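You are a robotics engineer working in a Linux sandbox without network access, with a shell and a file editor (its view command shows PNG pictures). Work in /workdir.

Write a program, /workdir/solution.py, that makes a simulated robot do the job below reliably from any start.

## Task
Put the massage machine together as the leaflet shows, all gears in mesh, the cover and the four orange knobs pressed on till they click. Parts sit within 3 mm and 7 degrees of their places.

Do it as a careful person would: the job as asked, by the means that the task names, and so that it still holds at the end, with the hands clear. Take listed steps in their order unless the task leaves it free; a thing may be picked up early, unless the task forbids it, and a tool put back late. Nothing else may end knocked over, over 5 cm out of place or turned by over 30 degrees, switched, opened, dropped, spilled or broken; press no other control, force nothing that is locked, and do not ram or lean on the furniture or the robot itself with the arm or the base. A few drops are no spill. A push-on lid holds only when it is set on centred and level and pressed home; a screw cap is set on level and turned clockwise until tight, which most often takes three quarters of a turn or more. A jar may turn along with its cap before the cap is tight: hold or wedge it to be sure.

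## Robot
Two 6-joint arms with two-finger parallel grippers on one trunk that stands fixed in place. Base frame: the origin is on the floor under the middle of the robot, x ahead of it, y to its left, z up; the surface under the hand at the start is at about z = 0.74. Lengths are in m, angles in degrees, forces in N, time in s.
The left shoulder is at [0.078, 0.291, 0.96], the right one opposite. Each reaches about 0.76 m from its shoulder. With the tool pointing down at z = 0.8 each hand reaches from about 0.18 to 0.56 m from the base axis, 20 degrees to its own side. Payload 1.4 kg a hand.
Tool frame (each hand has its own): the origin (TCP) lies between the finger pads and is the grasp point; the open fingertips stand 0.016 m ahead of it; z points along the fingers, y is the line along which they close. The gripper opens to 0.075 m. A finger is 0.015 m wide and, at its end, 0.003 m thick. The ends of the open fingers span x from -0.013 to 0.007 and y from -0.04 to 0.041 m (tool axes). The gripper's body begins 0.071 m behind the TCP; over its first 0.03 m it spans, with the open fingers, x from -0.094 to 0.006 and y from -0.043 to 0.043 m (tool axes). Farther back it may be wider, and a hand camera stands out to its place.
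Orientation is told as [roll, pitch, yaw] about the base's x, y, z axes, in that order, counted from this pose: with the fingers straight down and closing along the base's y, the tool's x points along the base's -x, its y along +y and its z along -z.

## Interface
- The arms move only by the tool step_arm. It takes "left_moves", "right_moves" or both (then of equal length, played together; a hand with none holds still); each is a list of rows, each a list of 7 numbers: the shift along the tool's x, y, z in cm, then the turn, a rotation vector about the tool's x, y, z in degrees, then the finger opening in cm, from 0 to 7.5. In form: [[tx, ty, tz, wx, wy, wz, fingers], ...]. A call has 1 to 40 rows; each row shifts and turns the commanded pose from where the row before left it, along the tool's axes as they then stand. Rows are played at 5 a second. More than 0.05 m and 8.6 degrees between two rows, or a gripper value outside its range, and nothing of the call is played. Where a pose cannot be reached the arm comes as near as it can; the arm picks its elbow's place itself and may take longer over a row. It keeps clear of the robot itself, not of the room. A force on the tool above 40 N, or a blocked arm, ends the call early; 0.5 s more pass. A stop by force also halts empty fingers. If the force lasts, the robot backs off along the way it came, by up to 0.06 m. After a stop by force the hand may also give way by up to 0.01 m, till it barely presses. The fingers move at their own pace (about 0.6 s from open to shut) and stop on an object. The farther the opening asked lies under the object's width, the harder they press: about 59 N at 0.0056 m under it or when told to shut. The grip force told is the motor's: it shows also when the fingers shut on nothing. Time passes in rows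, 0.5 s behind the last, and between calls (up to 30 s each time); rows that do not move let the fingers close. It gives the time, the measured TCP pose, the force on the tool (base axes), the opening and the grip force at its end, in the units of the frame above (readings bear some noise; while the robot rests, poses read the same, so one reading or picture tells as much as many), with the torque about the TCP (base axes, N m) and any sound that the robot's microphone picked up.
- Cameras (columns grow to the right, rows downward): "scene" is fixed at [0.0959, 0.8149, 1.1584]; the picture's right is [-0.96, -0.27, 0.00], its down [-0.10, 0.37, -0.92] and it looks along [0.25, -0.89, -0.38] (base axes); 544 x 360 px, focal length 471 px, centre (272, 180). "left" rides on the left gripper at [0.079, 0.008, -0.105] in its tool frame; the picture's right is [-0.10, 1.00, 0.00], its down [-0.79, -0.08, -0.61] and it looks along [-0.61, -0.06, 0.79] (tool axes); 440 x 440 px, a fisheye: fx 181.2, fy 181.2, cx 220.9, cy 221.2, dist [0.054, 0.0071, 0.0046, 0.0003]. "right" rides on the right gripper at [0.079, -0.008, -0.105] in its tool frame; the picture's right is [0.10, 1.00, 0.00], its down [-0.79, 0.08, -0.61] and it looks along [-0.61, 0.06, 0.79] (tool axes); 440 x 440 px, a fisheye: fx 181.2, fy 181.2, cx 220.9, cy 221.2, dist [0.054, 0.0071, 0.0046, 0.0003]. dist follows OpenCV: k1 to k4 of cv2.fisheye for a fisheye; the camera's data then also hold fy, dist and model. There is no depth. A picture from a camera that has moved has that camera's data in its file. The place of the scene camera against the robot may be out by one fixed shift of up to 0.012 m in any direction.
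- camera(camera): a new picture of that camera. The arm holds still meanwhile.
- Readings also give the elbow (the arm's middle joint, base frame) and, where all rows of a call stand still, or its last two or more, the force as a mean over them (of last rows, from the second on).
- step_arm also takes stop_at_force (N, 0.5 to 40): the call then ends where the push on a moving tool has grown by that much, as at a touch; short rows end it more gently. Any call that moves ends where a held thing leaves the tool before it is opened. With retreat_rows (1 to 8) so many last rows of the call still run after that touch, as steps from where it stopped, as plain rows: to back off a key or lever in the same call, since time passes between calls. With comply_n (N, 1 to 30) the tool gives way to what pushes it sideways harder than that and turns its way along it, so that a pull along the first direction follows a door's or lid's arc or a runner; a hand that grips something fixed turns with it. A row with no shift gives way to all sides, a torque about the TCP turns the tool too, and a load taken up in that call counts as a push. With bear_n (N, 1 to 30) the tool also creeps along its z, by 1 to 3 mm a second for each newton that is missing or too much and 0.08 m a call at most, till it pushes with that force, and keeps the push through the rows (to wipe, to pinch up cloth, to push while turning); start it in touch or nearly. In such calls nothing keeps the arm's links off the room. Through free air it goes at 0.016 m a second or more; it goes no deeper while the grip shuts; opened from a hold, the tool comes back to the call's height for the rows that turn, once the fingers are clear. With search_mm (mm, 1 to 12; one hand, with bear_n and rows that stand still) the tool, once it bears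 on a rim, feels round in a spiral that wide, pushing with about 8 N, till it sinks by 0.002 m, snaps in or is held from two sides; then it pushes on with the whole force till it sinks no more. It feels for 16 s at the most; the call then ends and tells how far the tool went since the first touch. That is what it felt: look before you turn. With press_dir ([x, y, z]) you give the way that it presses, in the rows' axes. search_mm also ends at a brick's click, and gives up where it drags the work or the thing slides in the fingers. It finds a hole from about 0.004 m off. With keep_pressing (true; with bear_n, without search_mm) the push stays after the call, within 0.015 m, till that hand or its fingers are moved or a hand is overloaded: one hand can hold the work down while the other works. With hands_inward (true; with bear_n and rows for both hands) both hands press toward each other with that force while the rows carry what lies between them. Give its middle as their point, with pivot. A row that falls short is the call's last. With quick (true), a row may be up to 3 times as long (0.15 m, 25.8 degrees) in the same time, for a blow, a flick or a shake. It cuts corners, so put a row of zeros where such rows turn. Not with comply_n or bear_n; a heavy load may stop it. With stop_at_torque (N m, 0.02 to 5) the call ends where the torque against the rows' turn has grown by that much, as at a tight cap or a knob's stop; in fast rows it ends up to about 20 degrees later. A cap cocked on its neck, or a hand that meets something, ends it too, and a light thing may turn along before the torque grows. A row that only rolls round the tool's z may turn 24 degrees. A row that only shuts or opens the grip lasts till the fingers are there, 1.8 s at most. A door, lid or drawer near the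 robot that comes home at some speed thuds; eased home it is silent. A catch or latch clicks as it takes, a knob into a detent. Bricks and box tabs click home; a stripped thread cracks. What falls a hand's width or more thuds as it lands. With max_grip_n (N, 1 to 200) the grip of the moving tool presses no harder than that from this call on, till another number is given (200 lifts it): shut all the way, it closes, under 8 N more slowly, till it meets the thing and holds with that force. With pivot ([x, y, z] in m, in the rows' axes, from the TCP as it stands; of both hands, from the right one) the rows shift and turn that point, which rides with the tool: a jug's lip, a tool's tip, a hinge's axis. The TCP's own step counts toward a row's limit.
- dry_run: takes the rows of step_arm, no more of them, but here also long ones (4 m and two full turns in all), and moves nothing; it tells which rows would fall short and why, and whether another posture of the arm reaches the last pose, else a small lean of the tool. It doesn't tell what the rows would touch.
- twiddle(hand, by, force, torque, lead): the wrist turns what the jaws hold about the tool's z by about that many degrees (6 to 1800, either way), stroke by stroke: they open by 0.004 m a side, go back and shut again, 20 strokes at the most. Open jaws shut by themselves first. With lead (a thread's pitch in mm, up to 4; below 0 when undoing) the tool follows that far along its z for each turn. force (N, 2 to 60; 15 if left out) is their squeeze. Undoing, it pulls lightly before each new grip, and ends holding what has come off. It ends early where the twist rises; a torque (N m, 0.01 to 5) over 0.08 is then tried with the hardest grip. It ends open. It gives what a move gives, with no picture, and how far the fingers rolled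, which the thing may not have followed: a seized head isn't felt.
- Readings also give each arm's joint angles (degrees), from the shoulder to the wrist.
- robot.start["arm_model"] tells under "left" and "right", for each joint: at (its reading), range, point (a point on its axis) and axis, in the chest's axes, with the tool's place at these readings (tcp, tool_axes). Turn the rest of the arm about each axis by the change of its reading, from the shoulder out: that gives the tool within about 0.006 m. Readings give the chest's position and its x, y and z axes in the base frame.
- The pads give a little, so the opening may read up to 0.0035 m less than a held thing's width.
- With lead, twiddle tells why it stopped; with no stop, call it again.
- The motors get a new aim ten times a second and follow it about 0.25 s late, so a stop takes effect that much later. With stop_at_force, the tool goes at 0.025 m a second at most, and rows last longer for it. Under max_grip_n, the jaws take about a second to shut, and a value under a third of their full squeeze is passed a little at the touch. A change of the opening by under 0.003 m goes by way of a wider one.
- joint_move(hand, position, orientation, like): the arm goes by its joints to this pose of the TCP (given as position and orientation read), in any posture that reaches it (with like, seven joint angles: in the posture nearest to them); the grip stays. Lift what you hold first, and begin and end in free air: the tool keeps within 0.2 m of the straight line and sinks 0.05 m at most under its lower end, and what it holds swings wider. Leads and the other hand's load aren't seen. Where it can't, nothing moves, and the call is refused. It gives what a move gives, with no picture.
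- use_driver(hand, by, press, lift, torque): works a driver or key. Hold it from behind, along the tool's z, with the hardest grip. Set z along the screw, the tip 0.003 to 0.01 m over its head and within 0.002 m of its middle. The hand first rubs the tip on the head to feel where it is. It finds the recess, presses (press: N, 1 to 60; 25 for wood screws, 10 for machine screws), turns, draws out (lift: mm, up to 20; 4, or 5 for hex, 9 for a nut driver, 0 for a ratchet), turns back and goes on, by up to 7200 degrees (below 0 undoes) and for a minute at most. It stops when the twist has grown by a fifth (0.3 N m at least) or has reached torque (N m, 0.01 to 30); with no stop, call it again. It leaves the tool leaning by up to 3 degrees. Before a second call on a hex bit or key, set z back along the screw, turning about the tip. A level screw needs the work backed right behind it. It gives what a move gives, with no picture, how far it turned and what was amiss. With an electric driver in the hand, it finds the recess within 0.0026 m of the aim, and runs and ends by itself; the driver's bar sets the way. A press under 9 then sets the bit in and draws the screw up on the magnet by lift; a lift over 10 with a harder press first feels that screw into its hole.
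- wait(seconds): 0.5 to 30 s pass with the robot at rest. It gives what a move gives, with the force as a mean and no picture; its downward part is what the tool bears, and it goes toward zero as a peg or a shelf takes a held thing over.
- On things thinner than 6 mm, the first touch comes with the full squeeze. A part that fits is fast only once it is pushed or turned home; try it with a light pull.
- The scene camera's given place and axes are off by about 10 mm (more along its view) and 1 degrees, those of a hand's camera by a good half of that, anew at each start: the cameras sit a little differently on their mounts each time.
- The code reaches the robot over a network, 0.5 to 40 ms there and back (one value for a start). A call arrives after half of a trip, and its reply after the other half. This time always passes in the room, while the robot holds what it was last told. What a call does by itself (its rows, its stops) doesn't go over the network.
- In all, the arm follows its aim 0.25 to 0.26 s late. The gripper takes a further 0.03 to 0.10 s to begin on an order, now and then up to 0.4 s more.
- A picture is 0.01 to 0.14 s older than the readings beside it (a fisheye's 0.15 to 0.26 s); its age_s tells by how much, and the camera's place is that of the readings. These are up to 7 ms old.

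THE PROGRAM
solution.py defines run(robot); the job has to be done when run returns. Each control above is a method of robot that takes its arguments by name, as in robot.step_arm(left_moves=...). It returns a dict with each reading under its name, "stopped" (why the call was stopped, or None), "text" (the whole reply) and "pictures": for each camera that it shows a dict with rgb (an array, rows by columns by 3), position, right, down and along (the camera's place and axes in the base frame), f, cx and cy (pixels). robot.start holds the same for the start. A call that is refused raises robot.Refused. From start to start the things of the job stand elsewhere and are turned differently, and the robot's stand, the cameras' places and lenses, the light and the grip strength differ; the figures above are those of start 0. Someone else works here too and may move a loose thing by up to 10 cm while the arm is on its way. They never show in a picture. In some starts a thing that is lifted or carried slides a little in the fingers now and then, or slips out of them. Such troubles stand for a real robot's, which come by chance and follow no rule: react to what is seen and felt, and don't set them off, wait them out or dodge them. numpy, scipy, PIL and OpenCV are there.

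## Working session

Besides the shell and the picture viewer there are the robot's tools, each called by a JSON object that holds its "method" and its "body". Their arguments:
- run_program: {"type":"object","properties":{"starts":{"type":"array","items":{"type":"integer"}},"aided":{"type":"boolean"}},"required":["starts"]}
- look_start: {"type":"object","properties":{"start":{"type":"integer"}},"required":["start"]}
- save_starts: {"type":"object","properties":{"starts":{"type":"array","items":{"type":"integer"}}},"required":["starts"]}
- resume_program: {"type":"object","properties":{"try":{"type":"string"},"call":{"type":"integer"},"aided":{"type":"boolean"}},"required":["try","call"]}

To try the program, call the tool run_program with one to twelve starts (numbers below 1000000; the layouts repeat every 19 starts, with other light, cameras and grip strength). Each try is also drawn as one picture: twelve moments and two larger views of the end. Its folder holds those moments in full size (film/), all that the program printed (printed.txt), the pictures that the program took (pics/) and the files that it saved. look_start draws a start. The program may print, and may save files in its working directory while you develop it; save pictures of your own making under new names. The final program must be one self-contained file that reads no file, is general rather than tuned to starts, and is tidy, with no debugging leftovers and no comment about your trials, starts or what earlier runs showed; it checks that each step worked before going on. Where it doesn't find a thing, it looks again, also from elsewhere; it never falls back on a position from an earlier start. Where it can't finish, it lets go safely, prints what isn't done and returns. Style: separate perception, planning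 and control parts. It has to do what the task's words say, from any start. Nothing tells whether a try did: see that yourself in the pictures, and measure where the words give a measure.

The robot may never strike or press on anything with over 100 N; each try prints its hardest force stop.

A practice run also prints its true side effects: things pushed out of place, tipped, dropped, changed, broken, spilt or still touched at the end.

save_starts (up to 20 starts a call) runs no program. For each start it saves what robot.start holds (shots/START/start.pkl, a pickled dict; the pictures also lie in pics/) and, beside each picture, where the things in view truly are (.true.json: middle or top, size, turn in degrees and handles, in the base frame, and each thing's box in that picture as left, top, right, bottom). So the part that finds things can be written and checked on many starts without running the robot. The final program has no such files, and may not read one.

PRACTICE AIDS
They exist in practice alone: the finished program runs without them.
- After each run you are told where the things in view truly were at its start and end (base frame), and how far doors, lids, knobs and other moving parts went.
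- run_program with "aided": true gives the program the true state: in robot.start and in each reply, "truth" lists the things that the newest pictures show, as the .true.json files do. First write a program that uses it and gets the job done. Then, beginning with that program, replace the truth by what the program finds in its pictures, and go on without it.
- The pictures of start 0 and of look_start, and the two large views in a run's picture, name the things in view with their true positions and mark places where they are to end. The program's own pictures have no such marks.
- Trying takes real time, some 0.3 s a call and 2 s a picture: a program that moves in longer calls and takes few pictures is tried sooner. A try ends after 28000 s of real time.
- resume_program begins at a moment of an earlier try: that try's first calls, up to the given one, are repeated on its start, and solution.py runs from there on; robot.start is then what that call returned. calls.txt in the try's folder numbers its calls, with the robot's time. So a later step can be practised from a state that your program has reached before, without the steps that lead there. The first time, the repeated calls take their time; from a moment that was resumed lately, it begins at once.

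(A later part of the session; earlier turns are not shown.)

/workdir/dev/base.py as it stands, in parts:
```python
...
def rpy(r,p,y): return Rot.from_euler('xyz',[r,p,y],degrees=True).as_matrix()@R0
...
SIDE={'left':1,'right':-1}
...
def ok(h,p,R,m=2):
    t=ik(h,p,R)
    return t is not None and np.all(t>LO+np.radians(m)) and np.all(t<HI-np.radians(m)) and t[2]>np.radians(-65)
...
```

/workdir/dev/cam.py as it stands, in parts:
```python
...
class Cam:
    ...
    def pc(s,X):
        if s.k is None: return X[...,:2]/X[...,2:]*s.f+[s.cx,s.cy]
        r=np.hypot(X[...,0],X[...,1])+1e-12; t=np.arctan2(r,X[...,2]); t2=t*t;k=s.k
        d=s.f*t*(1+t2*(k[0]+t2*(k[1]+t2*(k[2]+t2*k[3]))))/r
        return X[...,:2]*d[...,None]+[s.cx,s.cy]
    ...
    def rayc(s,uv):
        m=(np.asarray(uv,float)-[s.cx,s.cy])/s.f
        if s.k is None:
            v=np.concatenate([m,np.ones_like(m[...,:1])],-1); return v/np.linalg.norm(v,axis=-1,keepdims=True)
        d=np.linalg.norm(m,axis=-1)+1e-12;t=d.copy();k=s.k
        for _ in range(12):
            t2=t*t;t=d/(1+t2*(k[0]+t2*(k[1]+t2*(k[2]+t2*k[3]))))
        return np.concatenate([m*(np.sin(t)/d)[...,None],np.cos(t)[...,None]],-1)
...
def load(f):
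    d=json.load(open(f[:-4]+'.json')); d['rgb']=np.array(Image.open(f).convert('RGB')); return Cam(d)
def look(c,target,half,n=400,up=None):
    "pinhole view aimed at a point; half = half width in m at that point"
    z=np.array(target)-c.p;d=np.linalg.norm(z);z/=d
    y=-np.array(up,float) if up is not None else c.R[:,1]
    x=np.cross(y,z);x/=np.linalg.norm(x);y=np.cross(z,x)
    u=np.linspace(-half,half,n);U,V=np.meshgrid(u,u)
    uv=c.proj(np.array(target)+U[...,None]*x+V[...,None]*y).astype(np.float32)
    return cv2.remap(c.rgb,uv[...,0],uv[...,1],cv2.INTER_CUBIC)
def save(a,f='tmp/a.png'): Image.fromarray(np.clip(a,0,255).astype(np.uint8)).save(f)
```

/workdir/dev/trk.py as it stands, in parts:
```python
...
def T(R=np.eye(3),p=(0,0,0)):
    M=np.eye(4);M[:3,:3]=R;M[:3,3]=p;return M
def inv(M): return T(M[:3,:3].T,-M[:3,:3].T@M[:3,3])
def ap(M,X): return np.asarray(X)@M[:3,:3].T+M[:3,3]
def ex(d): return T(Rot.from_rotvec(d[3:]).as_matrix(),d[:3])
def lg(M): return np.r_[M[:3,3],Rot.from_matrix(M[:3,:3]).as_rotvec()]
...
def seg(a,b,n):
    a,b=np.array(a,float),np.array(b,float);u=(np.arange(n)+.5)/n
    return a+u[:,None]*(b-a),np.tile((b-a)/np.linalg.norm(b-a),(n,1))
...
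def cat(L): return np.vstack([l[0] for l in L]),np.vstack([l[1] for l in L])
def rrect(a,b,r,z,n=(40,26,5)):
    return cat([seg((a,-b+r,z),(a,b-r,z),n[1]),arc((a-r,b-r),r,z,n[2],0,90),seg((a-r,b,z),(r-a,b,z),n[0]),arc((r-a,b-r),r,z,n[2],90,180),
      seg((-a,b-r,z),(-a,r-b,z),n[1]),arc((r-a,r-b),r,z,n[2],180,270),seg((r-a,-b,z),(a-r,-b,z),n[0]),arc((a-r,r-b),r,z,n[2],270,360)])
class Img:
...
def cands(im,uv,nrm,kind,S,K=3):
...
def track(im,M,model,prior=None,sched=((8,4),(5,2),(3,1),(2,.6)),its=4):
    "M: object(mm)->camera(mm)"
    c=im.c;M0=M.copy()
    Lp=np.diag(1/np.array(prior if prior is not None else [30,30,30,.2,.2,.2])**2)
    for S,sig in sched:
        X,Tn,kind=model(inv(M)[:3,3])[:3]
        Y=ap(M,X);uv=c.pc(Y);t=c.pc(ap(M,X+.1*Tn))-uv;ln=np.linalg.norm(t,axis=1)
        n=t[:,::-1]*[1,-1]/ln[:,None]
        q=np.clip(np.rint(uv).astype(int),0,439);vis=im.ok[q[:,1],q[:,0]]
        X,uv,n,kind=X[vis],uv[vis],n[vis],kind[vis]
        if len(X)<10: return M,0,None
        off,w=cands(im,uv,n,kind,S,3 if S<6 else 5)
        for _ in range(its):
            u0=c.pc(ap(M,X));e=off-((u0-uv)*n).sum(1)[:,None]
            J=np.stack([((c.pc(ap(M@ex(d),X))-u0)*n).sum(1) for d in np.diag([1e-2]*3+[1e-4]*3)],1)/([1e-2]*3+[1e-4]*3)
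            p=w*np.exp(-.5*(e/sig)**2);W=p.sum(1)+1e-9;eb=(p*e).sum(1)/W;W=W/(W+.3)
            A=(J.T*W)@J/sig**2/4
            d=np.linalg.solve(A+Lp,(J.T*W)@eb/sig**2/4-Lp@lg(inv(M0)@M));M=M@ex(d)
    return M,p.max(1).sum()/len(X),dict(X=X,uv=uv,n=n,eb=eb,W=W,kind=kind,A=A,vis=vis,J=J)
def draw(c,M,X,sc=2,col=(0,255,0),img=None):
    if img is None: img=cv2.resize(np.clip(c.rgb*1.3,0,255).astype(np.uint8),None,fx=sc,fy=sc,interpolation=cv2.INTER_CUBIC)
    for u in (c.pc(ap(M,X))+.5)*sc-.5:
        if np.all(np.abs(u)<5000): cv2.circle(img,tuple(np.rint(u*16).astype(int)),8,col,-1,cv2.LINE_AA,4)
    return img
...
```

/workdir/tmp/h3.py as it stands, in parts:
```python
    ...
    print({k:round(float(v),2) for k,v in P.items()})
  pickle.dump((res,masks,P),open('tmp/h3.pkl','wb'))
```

{"method": "run_program", "body": {"starts": [4]}}

```text
start 4: the program ran to its end; ended at 39 s after 34 calls; force stops 0; side effects: none; picture: runs/006_start4/film.png
truly, at the start (base frame, m): machine housing middle [0.409, 0.04, 0.765], turned -89.0 degrees; gear motor middle [0.568, -0.154, 0.76], turned 102.0 degrees; battery pack middle [0.632, -0.214, 0.757], turned -175.0 degrees; idler gear middle [0.41, 0.362, 0.75], turned 154.0 degrees; drive gear middle [0.535, 0.332, 0.761], turned -59.0 degrees; kneading disc middle [0.445, 0.218, 0.751], turned -90.0 degrees; idler gear middle [0.549, -0.1, 0.75], turned -175.0 degrees; drive gear middle [0.55, 0.007, 0.761], turned 110.0 degrees; kneading disc middle [0.33, 0.215, 0.751], turned -87.0 degrees; massage knob middle [0.55, 0.146, 0.753], turned -13.0 degrees; massage knob middle [0.274, 0.11, 0.753], turned 75.0 degrees; massage knob middle [0.282, 0.036, 0.753], turned 95.0 degrees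; massage knob middle [0.284, -0.049, 0.753], turned 77.0 degrees; machine cover middle [0.384, -0.227, 0.752], turned 83.0 degrees; machine leaflet middle [0.72, 0.049, 0.873], turned -93.0 degrees
truly, at the end (base frame, m): machine housing middle [0.409, 0.04, 0.765], turned -89.0 degrees; gear motor middle [0.568, -0.154, 0.76], turned 102.0 degrees; battery pack middle [0.632, -0.214, 0.757], turned -175.0 degrees; idler gear middle [0.41, 0.362, 0.75], turned 154.0 degrees; drive gear middle [0.535, 0.332, 0.761], turned -59.0 degrees; kneading disc middle [0.445, 0.218, 0.751], turned -90.0 degrees; idler gear middle [0.549, -0.1, 0.75], turned -175.0 degrees; drive gear middle [0.55, 0.007, 0.761], turned 110.0 degrees; kneading disc middle [0.33, 0.215, 0.751], turned -87.0 degrees; massage knob middle [0.55, 0.146, 0.753], turned -13.0 degrees; massage knob middle [0.274, 0.11, 0.753], turned 75.0 degrees; massage knob middle [0.282, 0.036, 0.753], turned 95.0 degrees; massage knob middle [0.284, -0.049, 0.753], turned 77.0 degrees; machine cover middle [0.384, -0.227, 0.752], turned 83.0 degrees; machine leaflet middle [0.72, 0.049, 0.873], turned -93.0 degrees
left t 8.4 cmd [0.25 0.62 0.85] [ 0.  0. 90.] err mm [-2.2 -3.1  1.9] ori [0.3, 0.0, 89.2] F [-1.9, -5.1, -0.5] g 0.0751 
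left t 9.9 cmd [0.25 0.62 0.85] [ 0.  0. 90.] err mm [-2.  -2.9  1.9] ori [0.3, -0.1, 89.7] F [-1.7, -1.8, 0.2] g 0.0599 
left t 11.4 cmd [0.25 0.62 0.85] [ 0.  0. 90.] err mm [-1.2 -2.1  1.8] ori [0.3, -0.2, 89.7] F [-2.0, -4.4, 0.2] g 0.0451 
left t 13.0 cmd [0.25 0.62 0.85] [ 0.  0. 90.] err mm [-0.7 -0.6  1.2] ori [0.2, -0.2, 89.8] F [-1.5, -3.7, -0.2] g 0.03 
left t 14.3 cmd [0.25 0.62 0.85] [ 0.  0. 90.] err mm [-0.4 -0.5  1.2] ori [0.1, -0.2, 89.8] F [-1.2, -2.5, -0.5] g 0.0151 
left t 15.8 cmd [0.25 0.62 0.85] [ 0.  0. 90.] err mm [-0.3 -0.3  1.2] ori [0.1, -0.2, 89.8] F [-0.7, -1.2, 0.1] g 0.0
```

```bash
cd /workdir; cat > tmp/v.py <<'E'
import sys;sys.path.insert(0,'dev')
from trk import *
L=pickle.load(open('runs/006_start4/log.pkl','rb'))
def cam(i): return Cam(list(L[i][2]['pictures'].values())[0])
I=[i for i in range(1,len(L)) if L[i][0]=='camera'];print(I)
out=[]
for i in (I[0],I[2],I[4],I[5]):
    a=(cam(i).rgb[180:380,90:360]/255.)**.6*255
    out.append(cv2.resize(a,None,fx=3,fy=3,interpolation=cv2.INTER_CUBIC))
save(np.vstack([np.hstack(out[:2]),np.hstack(out[2:])]))
out=[]
for i in I[7::2]:
    out.append((look(cam(i),[.36,.1,.97],.15,500,up=[0,0,1])/255)**.6*255)
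save(np.vstack([np.hstack(out[:3]),np.hstack(out[3:])]),'tmp/b.png')
E
python3 tmp/v.py
```

```text
[4, 6, 8, 10, 12, 14, 18, 19, 21, 22, 24, 25, 27, 28, 30, 31, 33, 34]
```

View /workdir/tmp/a.png

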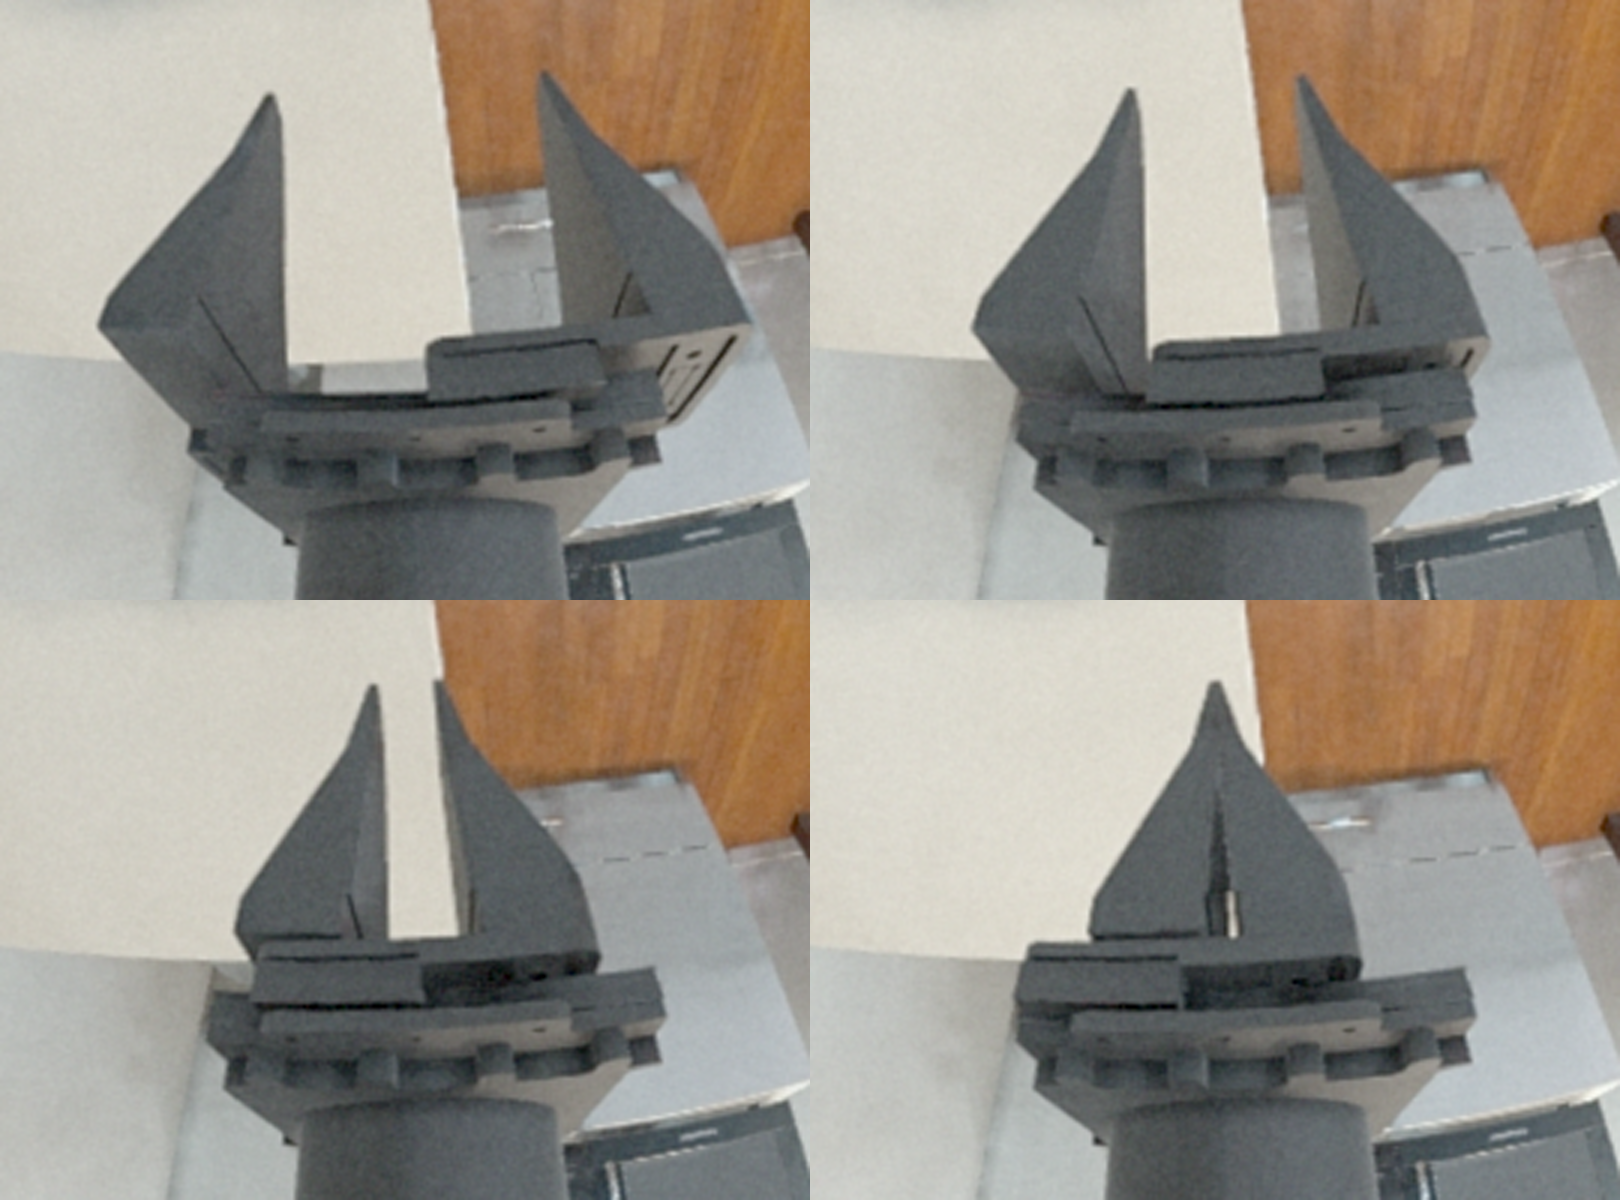

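View /workdir/tmp/b.png

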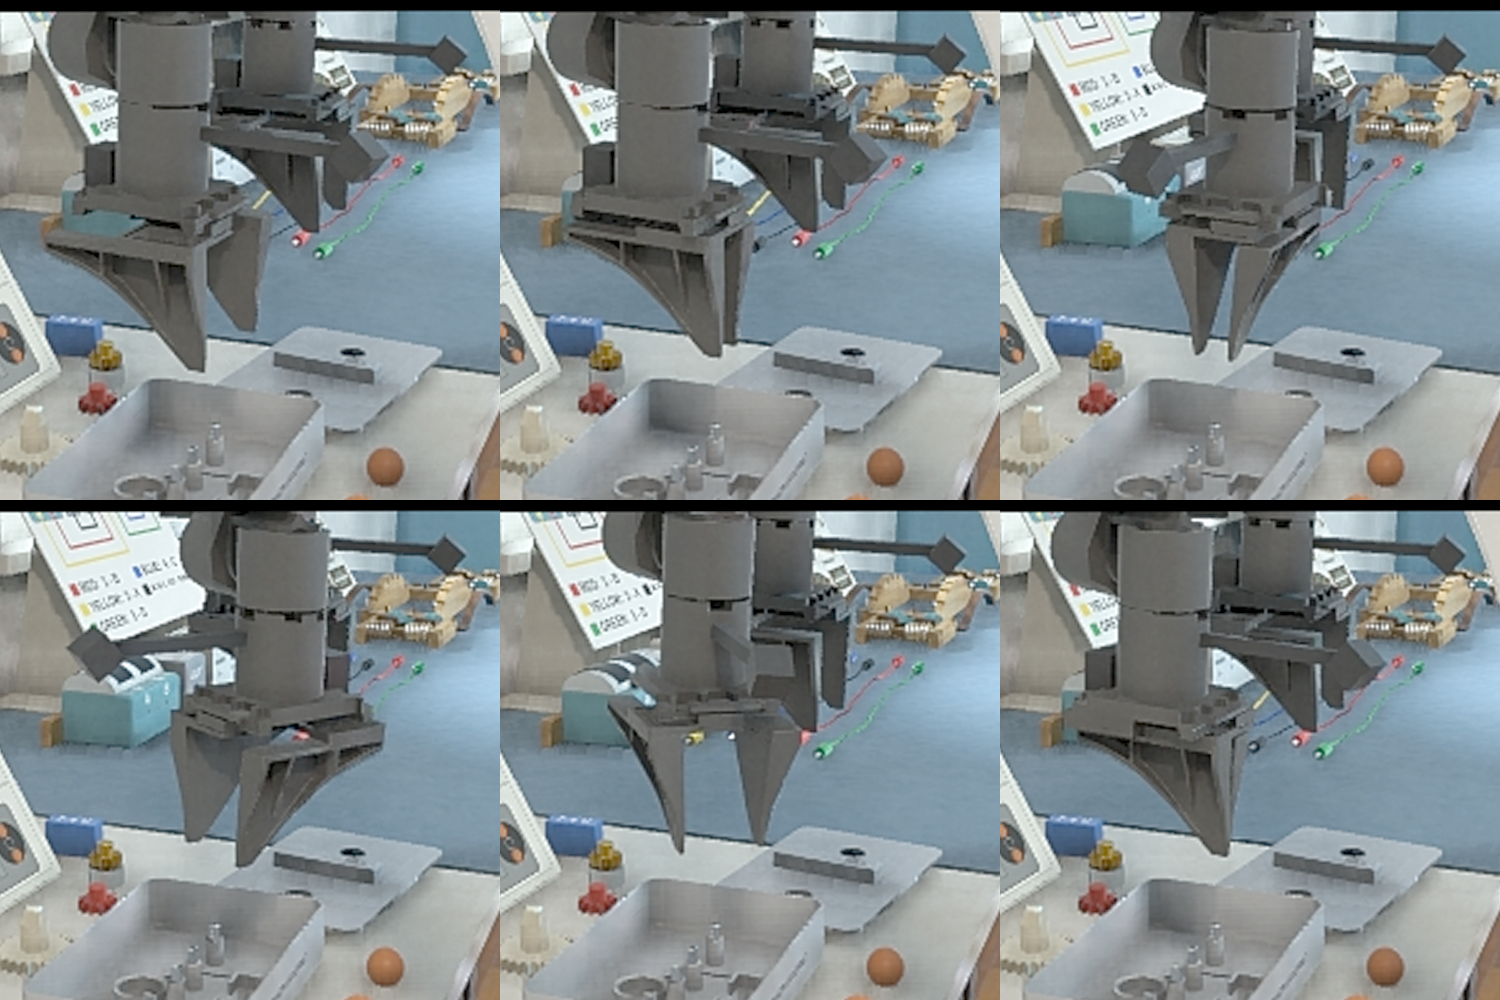

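```bash
cd /workdir; cat > tmp/f1.py <<'E'
import sys;sys.path.insert(0,'dev')
from trk import *
from scipy.optimize import least_squares
np.set_printoptions(precision=2,suppress=True,linewidth=200)
L=pickle.load(open('runs/006_start4/log.pkl','rb'))
def cam(i): return Cam(list(L[i][2]['pictures'].values())[0])
c=cam(4);r=L[3][2]
def nominal(h):
    s=SIDE[h];z=np.array([-.61,-.0612*s,.79]);z/=np.linalg.norm(z);x=np.array([-.1*s,.995,0]);x-=z*(x@z);x/=np.linalg.norm(x)
    return T(np.c_[x,np.cross(z,x),z],[79,8*s,-105.2])
for h in SIDE:
  Z=[]
  for s in range(19):
    st=pickle.load(open(f'shots/{s}/start.pkl','rb'));cc=Cam(st['pictures'][h])
    Z.append(lg(inv(nominal(h))@inv(T(rpy(*st[h+'_orientation']),np.array(st[h+'_position'])*1e3))@T(cc.R,cc.p*1e3))*[1,1,1,57.3,57.3,57.3])
  print(h,np.mean(Z,0),np.std(Z,0))
obs=[(75.1,0,0,{-1:[(270,94),(236,152),(108,300),(99,325)],1:[(544,72),(590,135),(722,262),None]}),
(45.1,810,0,{-1:[(1131,89),(1100,148),(981,298),(974,326)],1:[(1303,74),(1343,135),(1463,262),None]}),
(15.1,0,600,{-1:[(374,685),(349,745),(241,900),(235,930)],1:[(439,680),(472,742),(582,878),None]}),
(0,810,600,{-1:[(1213,682),(1193,742),(1095,897),None],1:[(1219,681),(1245,745),(1345,884),None]})]
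def f(x):
    M=inv(nominal('left')@ex(x[:6]));P=x[6:].reshape(-1,3);o=[x[:3]/5,x[3:6]/.01]
    for w,ox,oy,d in obs:
        for s in d:
            for p,u in zip(P,d[s]):
                if u: o.append((c.pc(ap(M,p*[1,s,1]+[0,s*w/2,0]))-((np.array(u)-[ox,oy]+.5)/3-.5+[90,180]))*2)
    return np.concatenate(o)
s=least_squares(f,np.r_[np.zeros(6),7,1,16,7,5,0,7,20,-50,7,20,-60]);print(s.x[:3],np.degrees(s.x[3:6]),s.x[6:].reshape(-1,3),s.fun.std())
M=nominal('left')@ex(s.x[:6]);print(M[:3,3])
for u,sg,w,ox,oy in [((281,120),-1,75.1,0,0),((284,200),-1,75.1,0,0),((288,365),-1,75.1,0,0),((538,100),1,75.1,0,0),((549,200),1,75.1,0,0),((561,322),1,75.1,0,0),((1140,115),-1,45.1,810,0),((1146,345),-1,45.1,810,0)]:
    d=M[:3,:3]@c.rayc((np.array(u)-[ox,oy]+.5)/3-.5+[90,180]);print(M[:3,3]+d*(sg*w/2-M[1,3])/d[1])
E
python3 tmp/f1.py
```

```text
left [-0.3  -0.23  0.16  0.08  0.09 -0.09] [0.59 0.38 1.29 0.07 0.05 0.05]
right [ 0.25 -0.28  0.02  0.07 -0.1   0.14] [0.46 0.38 0.68 0.06 0.07 0.05]
[-2.31  0.18  0.14] [-0.05 -0.3  -0.4 ] [[ -3.08   1.14  19.74]
 [ -5.78   7.09  -3.42]
 [ -2.63  23.14 -49.  ]
 [ -5.44  24.96 -54.34]] 1.6244947206473919
[  79.      5.68 -105.2 ]
[-12.71 -37.55  19.57]
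[-28.86 -37.55   2.69]
[-56.15 -37.55 -35.31]
[-13.68  37.55  21.42]
[-31.96  37.55  -1.15]
[-50.81  37.55 -29.23]
[-11.53 -22.55  18.56]
[-47.61 -22.55 -33.82]
```

```bash
cd /workdir; cat >> dev/trk.py <<'E'
def nominal(h):
    s=SIDE[h];z=np.array([-.61,-.0612*s,.79]);z/=np.linalg.norm(z);x=np.array([-.1*s,.995,0]);x-=z*(x@z);x/=np.linalg.norm(x)
    return T(np.c_[x,np.cross(z,x),z],[79,8*s,-105.2])
def bundle(views,build,P,keys,its=4,prior=None,reg=.01,sched=((3,1),(2,.7)),verbose=True):
    "views: list of dict(im,M,arg[,M0]); build(P,arg,eye)->X,T,kind,visible"
    for it in range(its):
        A=np.eye(len(keys))*reg;b=0;scs=[]
        for v in views:
            def model(eye):
                X,Tn,k,vis=build(P,v['arg'],eye);return X[vis],Tn[vis],k[vis]
            M,sc,f=track(v['im'],v['M'],model,prior,sched,M0=v.get('M0'));v['M']=M;v['sc']=sc;scs.append(sc)
            if sc<v.get('min',.4): continue
            eye=inv(M)[:3,3];X0,_,_,vis=build(P,v['arg'],eye)
            M,sc,f=track(v['im'],M,model,prior,sched[-1:],M0=v.get('M0'))
            idx=np.where(vis)[0][f['vis']];c=v['im'].c;u0=c.pc(ap(M,X0[idx]))
            Js=np.stack([((c.pc(ap(M,build({**P,k:P[k]+.01},v['arg'],eye)[0][idx]))-u0)*f['n']).sum(1)/.01 for k in keys],1)
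            w=np.sqrt(f['W'])[:,None];Jp=f['J']*w;Js=Js*w;e=f['eb']*w[:,0]
            if prior is not None:
                s=2*sched[-1][1]/np.array(prior);Jp=np.vstack([Jp,np.diag(s)]);Js=np.vstack([Js,np.zeros((6,len(keys)))]);e=np.r_[e,-s*lg(inv(v.get('M0',M))@M)]
            Q,_=np.linalg.qr(Jp);Js-=Q@(Q.T@Js)
            A+=Js.T@Js;b=b+Js.T@e
            v['upd']=(Jp,Js,e)
        d=np.linalg.solve(A,b)
        for k,x in zip(keys,d): P[k]+=x
    if verbose: print('score',np.round(np.percentile(scs,[10,50,90]),2),{k:round(float(P[k]),2) for k in keys})
    return P
E
python3 - <<'E'
import re
s=open('/workdir/dev/trk.py').read()
s=s.replace("its=4):\n    \"M: object(mm)->camera(mm)\"\n    c=im.c;M0=M.copy()","its=4,M0=None):\n    c=im.c;M0=M.copy() if M0 is None else M0")
open('/workdir/dev/trk.py','w').write(s)
E
cat > tmp/f2.py <<'E'
import sys;sys.path.insert(0,'dev')
from trk import *
np.set_printoptions(precision=2,suppress=True,linewidth=200)
L=pickle.load(open('runs/006_start4/log.pkl','rb'))
def cam(i): return Cam(list(L[i][2]['pictures'].values())[0])
P=dict(tx=-1,tz=17,ty=1.5,o1x=-3,o1y=6.5,o2x=0,o2y=23,i0x=-10.5,i1x=-26,i2x=-52,o3y=14,o3x=-2)
def build(P,w,eye):
    g=type('P',(),P);out=[]
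    for s in (1,-1):
        f=lambda x,y,z:(x,s*(y+w/2),z)
        out+=[seg(f(g.tx,g.ty+.3,g.tz-2),f(g.o1x,g.o1y,-4),7),seg(f(g.o1x,g.o1y+.5,-6),f(g.o3x,g.o3y,-27),8),seg(f(g.o3x,g.o3y,-27),f(g.o2x,g.o2y,-50),10),
              seg(f(g.tx,.5,g.tz),f(g.tx,1.1,g.tz),3),
              seg(f(g.tx-2,0,g.tz),f(g.i0x+1,0,g.tz),3),seg(f(g.i0x-1,0,g.tz-1),f(g.i1x,0,-1),8),seg(f(g.i1x,0,-1),f(g.i2x,0,-33),10)]
    X,Tn=cat(out);n=len(X)//2
    vis=np.ones(len(X),bool)
    if w<25: vis[28:n]=0;vis[n+28:]=0
    return X,Tn,np.zeros(len(X)),vis
V=[]
for s in range(19):
    st=pickle.load(open(f'shots/{s}/start.pkl','rb'))
    for h in SIDE: V.append(dict(im=Img(Cam(st['pictures'][h])),arg=75,h=h))
for i,w in zip((4,6,8,10,12,14),(75,60,45,30,15,0)): V.append(dict(im=Img(cam(i)),arg=w,h='left'))
pr=[3.5]*3+[.008]*3
rng=np.random.default_rng(0)
for rnd in range(3):
  for v in V:
    v['M0']=inv(nominal(v['h']));best=(0,)
    def model(eye): X,Tn,k,vis=build(P,v['arg'],eye);return X[vis],Tn[vis],k[vis]
    for k in range(8):
        M,sc,_=track(v['im'],v['M0']@ex(np.r_[rng.normal(size=3)*4,0,0,0]),model,pr,M0=v['M0'])
        if sc>best[0]: best=(sc,M)
    v['M']=best[1]
  bundle(V,build,P,list(P),4,pr,reg=.3)
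Z=np.array([np.r_[inv(v['M'])[:3,3]-nominal(v['h'])[:3,3],lg(inv(v['M0'])@v['M'])[3:]*57.3,v['sc']] for v in V])
print(Z[:38].mean(0),Z[:38].std(0));print(Z[30:])
out=[draw(v['im'].c,v['M'],build(P,v['arg'],0)[0],3)[540:1050,270:1080] for v in (V[0],V[5],V[38],V[41])]
save(np.vstack([np.hstack(out[:2]),np.hstack(out[2:])]))
E
time python3 tmp/f2.py
```

```text
score [0.36 0.6  0.92] {'tx': 4.61, 'tz': 17.99, 'ty': 2.35, 'o1x': 4.42, 'o1y': 5.88, 'o2x': 5.83, 'o2y': 22.77, 'i0x': -7.73, 'i1x': -23.51, 'i2x': -43.04, 'o3y': 13.8, 'o3x': 5.24}
score [0.81 0.92 0.95] {'tx': 4.12, 'tz': 16.76, 'ty': 2.86, 'o1x': 4.05, 'o1y': 5.92, 'o2x': 6.08, 'o2y': 22.01, 'i0x': -7.35, 'i1x': -21.97, 'i2x': -41.75, 'o3y': 12.39, 'o3x': 5.99}
score [0.81 0.92 0.95] {'tx': 4.36, 'tz': 16.34, 'ty': 2.85, 'o1x': 4.08, 'o1y': 6.0, 'o2x': 6.09, 'o2y': 22.1, 'i0x': -7.03, 'i1x': -21.39, 'i2x': -41.27, 'o3y': 12.4, 'o3x': 6.07}
[-1.01  0.39  1.79  0.07  0.01 -0.03  0.89] [4.42 3.34 5.19 0.22 0.14 0.14 0.1 ]
[[-4.23  1.3   8.81 -0.16  0.21  0.12  0.82]
 [-5.5   3.81  3.92 -0.28 -0.05  0.16  0.93]
 [ 6.13  4.45 -7.42 -0.08  0.16  0.04  0.89]
 [-4.89 -0.68 -3.14 -0.02  0.03  0.07  0.51]
 [-6.42  0.1   8.77  0.13  0.03  0.02  0.9 ]
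 [-1.86  4.43  5.15 -0.1   0.1   0.16  0.94]
 [ 3.2  -3.31 -0.17  0.25 -0.32 -0.16  0.92]
 [-5.18 -1.82  4.66  0.02 -0.09 -0.07  0.92]
 [ 8.44 -2.49 -4.35 -0.05  0.13 -0.05  0.96]
 [ 7.98 -2.63 -3.62 -0.12  0.1   0.03  0.93]
 [ 7.39 -2.71 -3.2  -0.01  0.03 -0.    0.87]
 [ 5.71 -2.9  -1.03 -0.02 -0.11  0.04  0.81]
 [ 4.3  -2.93  0.07 -0.04 -0.21  0.02  0.86]
 [ 4.76 -2.94  1.25 -0.    0.03  0.    0.62]]
real	0m18.122s
user	0m17.779s
sys	0m0.393s
```

View /workdir/tmp/a.png

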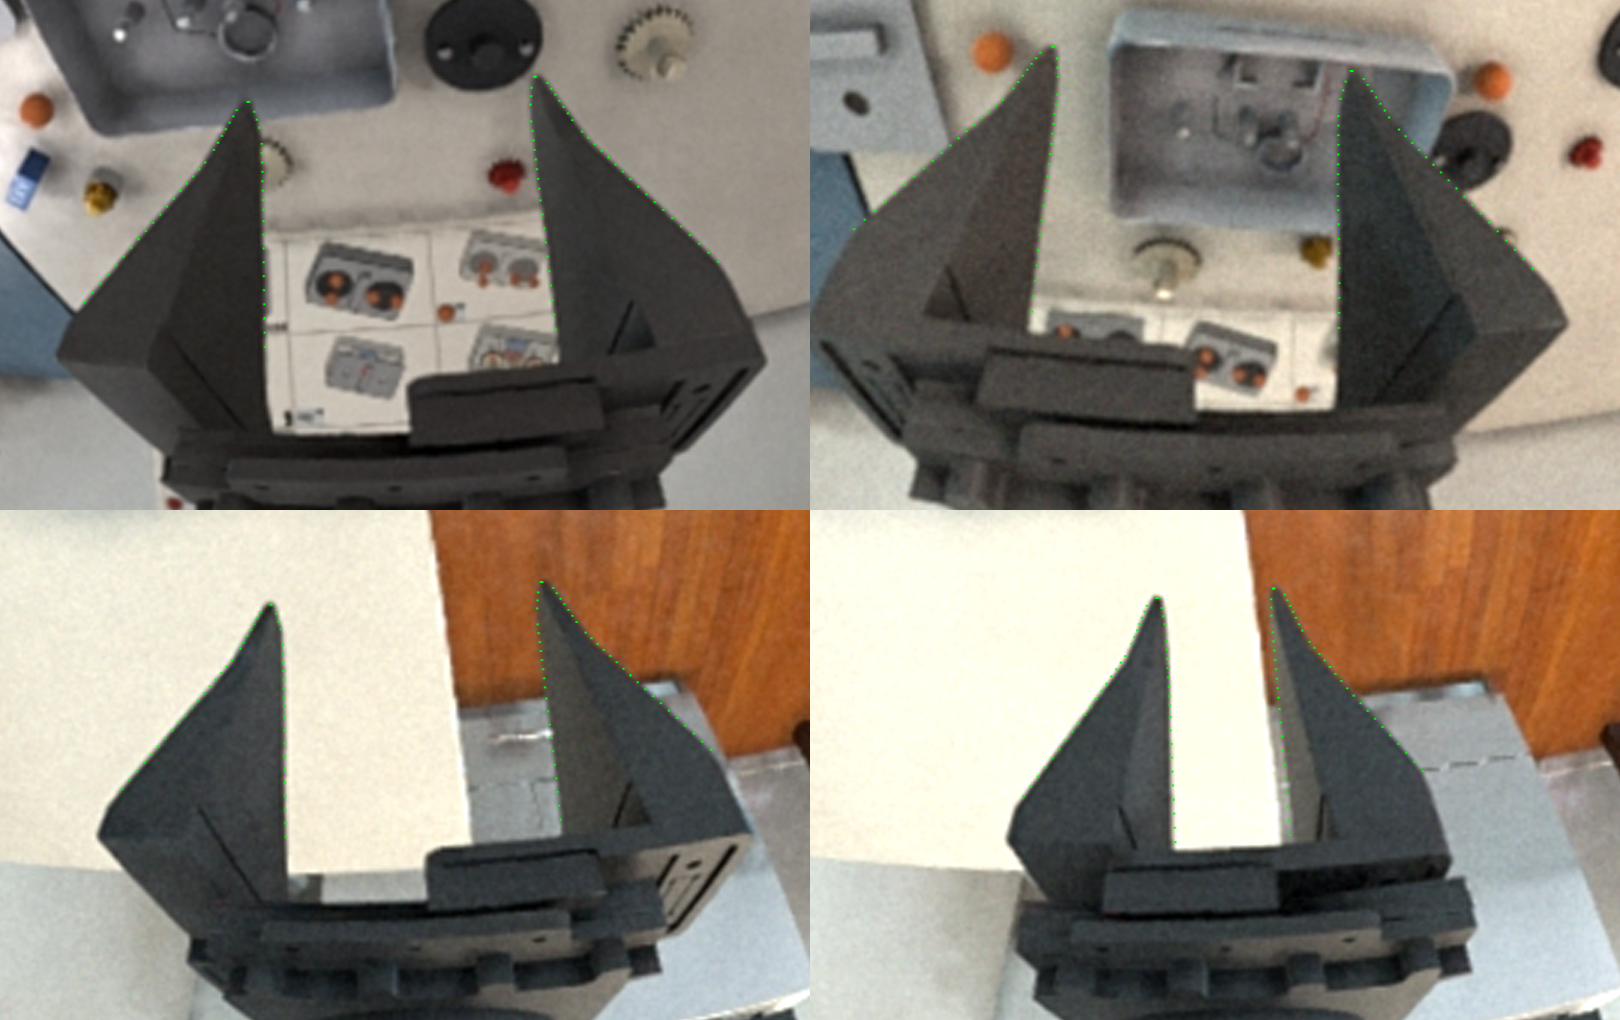

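```bash
cd /workdir; python3 - <<'E'
s=open('/workdir/dev/trk.py').read()
s=s[:s.index('def bundle')]
s+='''
def bundle(views,build,P,keys,its=4,prior=None,reg=.01,S=2,sig=.7,verbose=True,inner=6):
    "views: dict(im,M,arg[,M0,key]); build(P,arg,eye)->X,T,kind,visible. keys may hold f,cx,cy (shared lens changes)"
    ids={}
    for i,v in enumerate(views): ids.setdefault(v.setdefault('key',('v',i)),len(ids))
    nk=len(keys);N=nk+6*len(ids);eps=np.array([1e-2]*3+[1e-4]*3)
    def pr(v,P,M,idx):
        c=v['im'].c;u=c.pc(ap(M,build(P,v['arg'],v['eye'])[0][idx]))
        m=u-[c.cx,c.cy];r2=(m**2).sum(1)[:,None]/200**2
        return u+m*(P.get('df',0)+P.get('dk',0)*r2)/100+[P.get('dcx',0),P.get('dcy',0)]
    for it in range(its):
        for v in views:
            M=v['M'];c=v['im'].c;v['eye']=inv(M)[:3,3];X,Tn,k,vis=build(P,v['arg'],v['eye']);idx=np.where(vis)[0]
            uv=pr(v,P,M,idx);q=np.clip(np.rint(uv).astype(int),0,439);g=v['im'].ok[q[:,1],q[:,0]];idx=idx[g];uv=uv[g]
            t=c.pc(ap(M,X[idx]+.1*Tn[idx]))-c.pc(ap(M,X[idx]));n=t[:,::-1]*[1,-1]/np.linalg.norm(t,axis=1)[:,None]
            off,w=cands(v['im'],uv,n,k[idx],S)
            J=np.stack([((pr(v,{**P,a:P[a]+.01},M,idx)-uv)*n).sum(1)/.01 for a in keys]+[((pr(v,P,M@ex(d),idx)-uv)*n).sum(1)/e for d,e in zip(np.diag(eps),eps)],1)
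            v['lin']=(J,off,w,np.r_[np.arange(nk),nk+6*ids[v['key']]+np.arange(6)]);v['idx']=idx
        x=np.zeros(N)
        for _ in range(inner):
            A=np.diag(np.r_[np.full(nk,reg),np.full(N-nk,1e-6)]);b=np.zeros(N);seen=set()
            for v in views:
                J,off,w,ix=v['lin'];e=off-(J@x[ix])[:,None];p=w*np.exp(-.5*(e/sig)**2);W=p.sum(1)+1e-9;eb=(p*e).sum(1)/W;W=W/(W+.3)
                v['sc']=p.max(1).mean();v['eb']=eb;v['W']=W
                A[np.ix_(ix,ix)]+=(J.T*W)@J;b[ix]+=(J.T*W)@eb
                if prior is not None and v['key'] not in seen:
                    seen.add(v['key']);l=1/np.array(prior)**2;j=ix[nk:];A[j,j]+=l;b[j]-=l*(lg(inv(v['M0'])@v['M'])+x[j])
            x+=np.linalg.solve(A,b)
        for k,d in zip(keys,x): P[k]+=d
        for v in views: v['M']=v['M']@ex(x[v['lin'][3][nk:]])
    if verbose: print('score',np.round(np.percentile([v['sc'] for v in views],[10,50,90]),2),{k:round(float(P[k]),2) for k in keys})
    return P
'''
open('/workdir/dev/trk.py','w').write(s)
s=open('/workdir/tmp/f2.py').read()
s=s.replace("P=dict(tx=-1,tz=17,ty=1.5,o1x=-3,o1y=6.5,o2x=0,o2y=23,i0x=-10.5,i1x=-26,i2x=-52,o3y=14,o3x=-2)","P={'tx': 4.36, 'tz': 16.34, 'ty': 2.85, 'o1x': 4.08, 'o1y': 6.0, 'o2x': 6.09, 'o2y': 22.1, 'i0x': -7.03, 'i1x': -21.39, 'i2x': -41.27, 'o3y': 12.4, 'o3x': 6.07,'y0':0,'y1':0,'y2':0}")
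s=s.replace("seg(f(g.tx-2,0,g.tz),f(g.i0x+1,0,g.tz),3),seg(f(g.i0x-1,0,g.tz-1),f(g.i1x,0,-1),8),seg(f(g.i1x,0,-1),f(g.i2x,0,-33),10)","seg(f(g.tx-2,g.y0,g.tz),f(g.i0x+1,g.y0,g.tz),3),seg(f(g.i0x-1,g.y0,g.tz-1),f(g.i1x,g.y1,-1),8),seg(f(g.i1x,g.y1,-1),f(g.i2x,g.y2,-33),10)")
s=s.replace("if w<25:","if w<10:").replace("arg=w,h='left')","arg=w,h='left',key='s')")
s=s.replace("  bundle(V,build,P,list(P),4,pr,reg=.3)","  for v in V[39:]: v['M']=V[38]['M']\n  bundle(V,build,P,list(P),4,pr,reg=.3,S=4,sig=1.5);bundle(V,build,P,list(P),4,pr,reg=.3)").replace("pr=[3.5]*3","pr=[5]*3")
s=s.replace("print(Z[30:])","print(Z[30:]);print(np.linalg.eigh(np.cov(Z[:38,:3].T)))")
open('/workdir/tmp/f2.py','w').write(s)
E
time python3 tmp/f2.py
```

```text
score [0.94 0.97 0.98] {'tx': 5.42, 'tz': 18.26, 'ty': 2.73, 'o1x': 4.97, 'o1y': 6.58, 'o2x': 6.73, 'o2y': 23.1, 'i0x': -6.38, 'i1x': -22.89, 'i2x': -52.71, 'o3y': 14.13, 'o3x': 6.28, 'y0': -0.05, 'y1': 0.3, 'y2': 2.55}
score [0.89 0.94 0.95] {'tx': 5.21, 'tz': 18.24, 'ty': 2.85, 'o1x': 4.35, 'o1y': 7.13, 'o2x': 6.59, 'o2y': 23.21, 'i0x': -6.23, 'i1x': -23.05, 'i2x': -52.13, 'o3y': 14.28, 'o3x': 6.09, 'y0': -0.0, 'y1': 0.34, 'y2': 2.46}
score [0.94 0.97 0.98] {'tx': 5.42, 'tz': 18.52, 'ty': 2.72, 'o1x': 4.95, 'o1y': 6.64, 'o2x': 6.83, 'o2y': 23.04, 'i0x': -6.54, 'i1x': -23.15, 'i2x': -52.79, 'o3y': 14.24, 'o3x': 6.31, 'y0': -0.05, 'y1': 0.34, 'y2': 2.5}
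score [0.89 0.94 0.95] {'tx': 5.21, 'tz': 18.26, 'ty': 2.85, 'o1x': 4.36, 'o1y': 7.12, 'o2x': 6.57, 'o2y': 23.23, 'i0x': -6.23, 'i1x': -23.05, 'i2x': -52.15, 'o3y': 14.28, 'o3x': 6.1, 'y0': -0.0, 'y1': 0.33, 'y2': 2.46}
score [0.94 0.97 0.98] {'tx': 5.42, 'tz': 18.62, 'ty': 2.72, 'o1x': 4.96, 'o1y': 6.66, 'o2x': 6.84, 'o2y': 23.05, 'i0x': -6.54, 'i1x': -23.23, 'i2x': -53.13, 'o3y': 14.3, 'o3x': 6.3, 'y0': -0.05, 'y1': 0.34, 'y2': 2.56}
score [0.89 0.94 0.95] {'tx': 5.22, 'tz': 18.25, 'ty': 2.85, 'o1x': 4.37, 'o1y': 7.12, 'o2x': 6.58, 'o2y': 23.23, 'i0x': -6.22, 'i1x': -23.04, 'i2x': -52.14, 'o3y': 14.29, 'o3x': 6.09, 'y0': -0.01, 'y1': 0.33, 'y2': 2.46}
[-0.23  0.37  3.81  0.12  0.01 -0.03  0.93] [4.7  3.42 5.66 0.28 0.22 0.2  0.03]
[[-3.3   1.2  11.3  -0.21  0.35  0.24  0.85]
 [-4.63  3.82  5.84 -0.3  -0.06  0.14  0.94]
 [ 7.44  4.43 -6.44 -0.09  0.15  0.17  0.9 ]
 [-8.07  1.5   7.19  0.47  0.12 -0.12  0.92]
 [-5.56  0.01 10.99  0.11  0.07  0.13  0.92]
 [-0.85  4.25  7.24 -0.06  0.19  0.19  0.95]
 [ 4.01 -3.33  1.18  0.28 -0.48 -0.14  0.93]
 [-4.36 -1.89  6.67  0.08 -0.12 -0.15  0.94]
 [ 9.68 -2.96 -2.91 -0.05  0.16  0.2   0.95]
 [ 9.68 -2.96 -2.91 -0.05  0.16  0.2   0.93]
 [ 9.68 -2.96 -2.91 -0.05  0.16  0.2   0.94]
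 [ 9.68 -2.96 -2.91 -0.05  0.16  0.2   0.9 ]
 [ 9.68 -2.96 -2.91 -0.05  0.16  0.2   0.89]
 [ 9.68 -2.96 -2.91 -0.05  0.16  0.2   0.38]]
EighResult(eigenvalues=array([ 9.2 , 13.01, 45.44]), eigenvectors=array([[ 0.69,  0.41, -0.6 ],
       [ 0.52, -0.85,  0.02],
       [ 0.5 ,  0.32,  0.8 ]]))
real	0m19.788s
user	0m19.529s
sys	0m0.367s
```

```bash
cd /workdir; cat > tmp/h4.py <<'E'
import sys;sys.path.insert(0,'dev');sys.path.insert(0,'tmp')
from h3 import *
res,masks,P=pickle.load(open('tmp/h3.pkl','rb'))
out=[]
for i in (3,45,13,19,110,130,144):
    c=cam(i);M=res[i][0];X,Tn=rrect(110,75,15,50,(380,240,47));N=np.c_[Tn[:,1],-Tn[:,0],0*Tn[:,0]]
    s=np.linspace(10,-10,70);uv=c.pc(ap(M,X[None]+s[:,None,None]*N[None])).astype(np.float32)
    a=cv2.remap(c.rgb.astype(np.float32),uv[...,0],uv[...,1],cv2.INTER_CUBIC)
    ch=cv2.GaussianBlur(np.log(a[...,0]+10)-np.log(a[...,2]+10),(0,0),3,sigmaY=.5)
    b=np.repeat((128+ch*600)[...,None],3,2)
    for z in (a,b): z[35,::12]=(0,255,0);z[45,::12]=(0,255,0);z[0]=(255,0,0)
    out+=[a,b]
save(np.vstack(out))
E
python3 tmp/h4.py
```

```text
left [  78.94    8.2  -105.13   -0.5    -0.55    1.6 ] [0.6  0.39 0.16 0.04 0.04 0.03]
right [  78.7    -7.83 -105.23   -0.53   -0.48    1.42] [0.23 0.49 0.14 0.03 0.04 0.03]
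```

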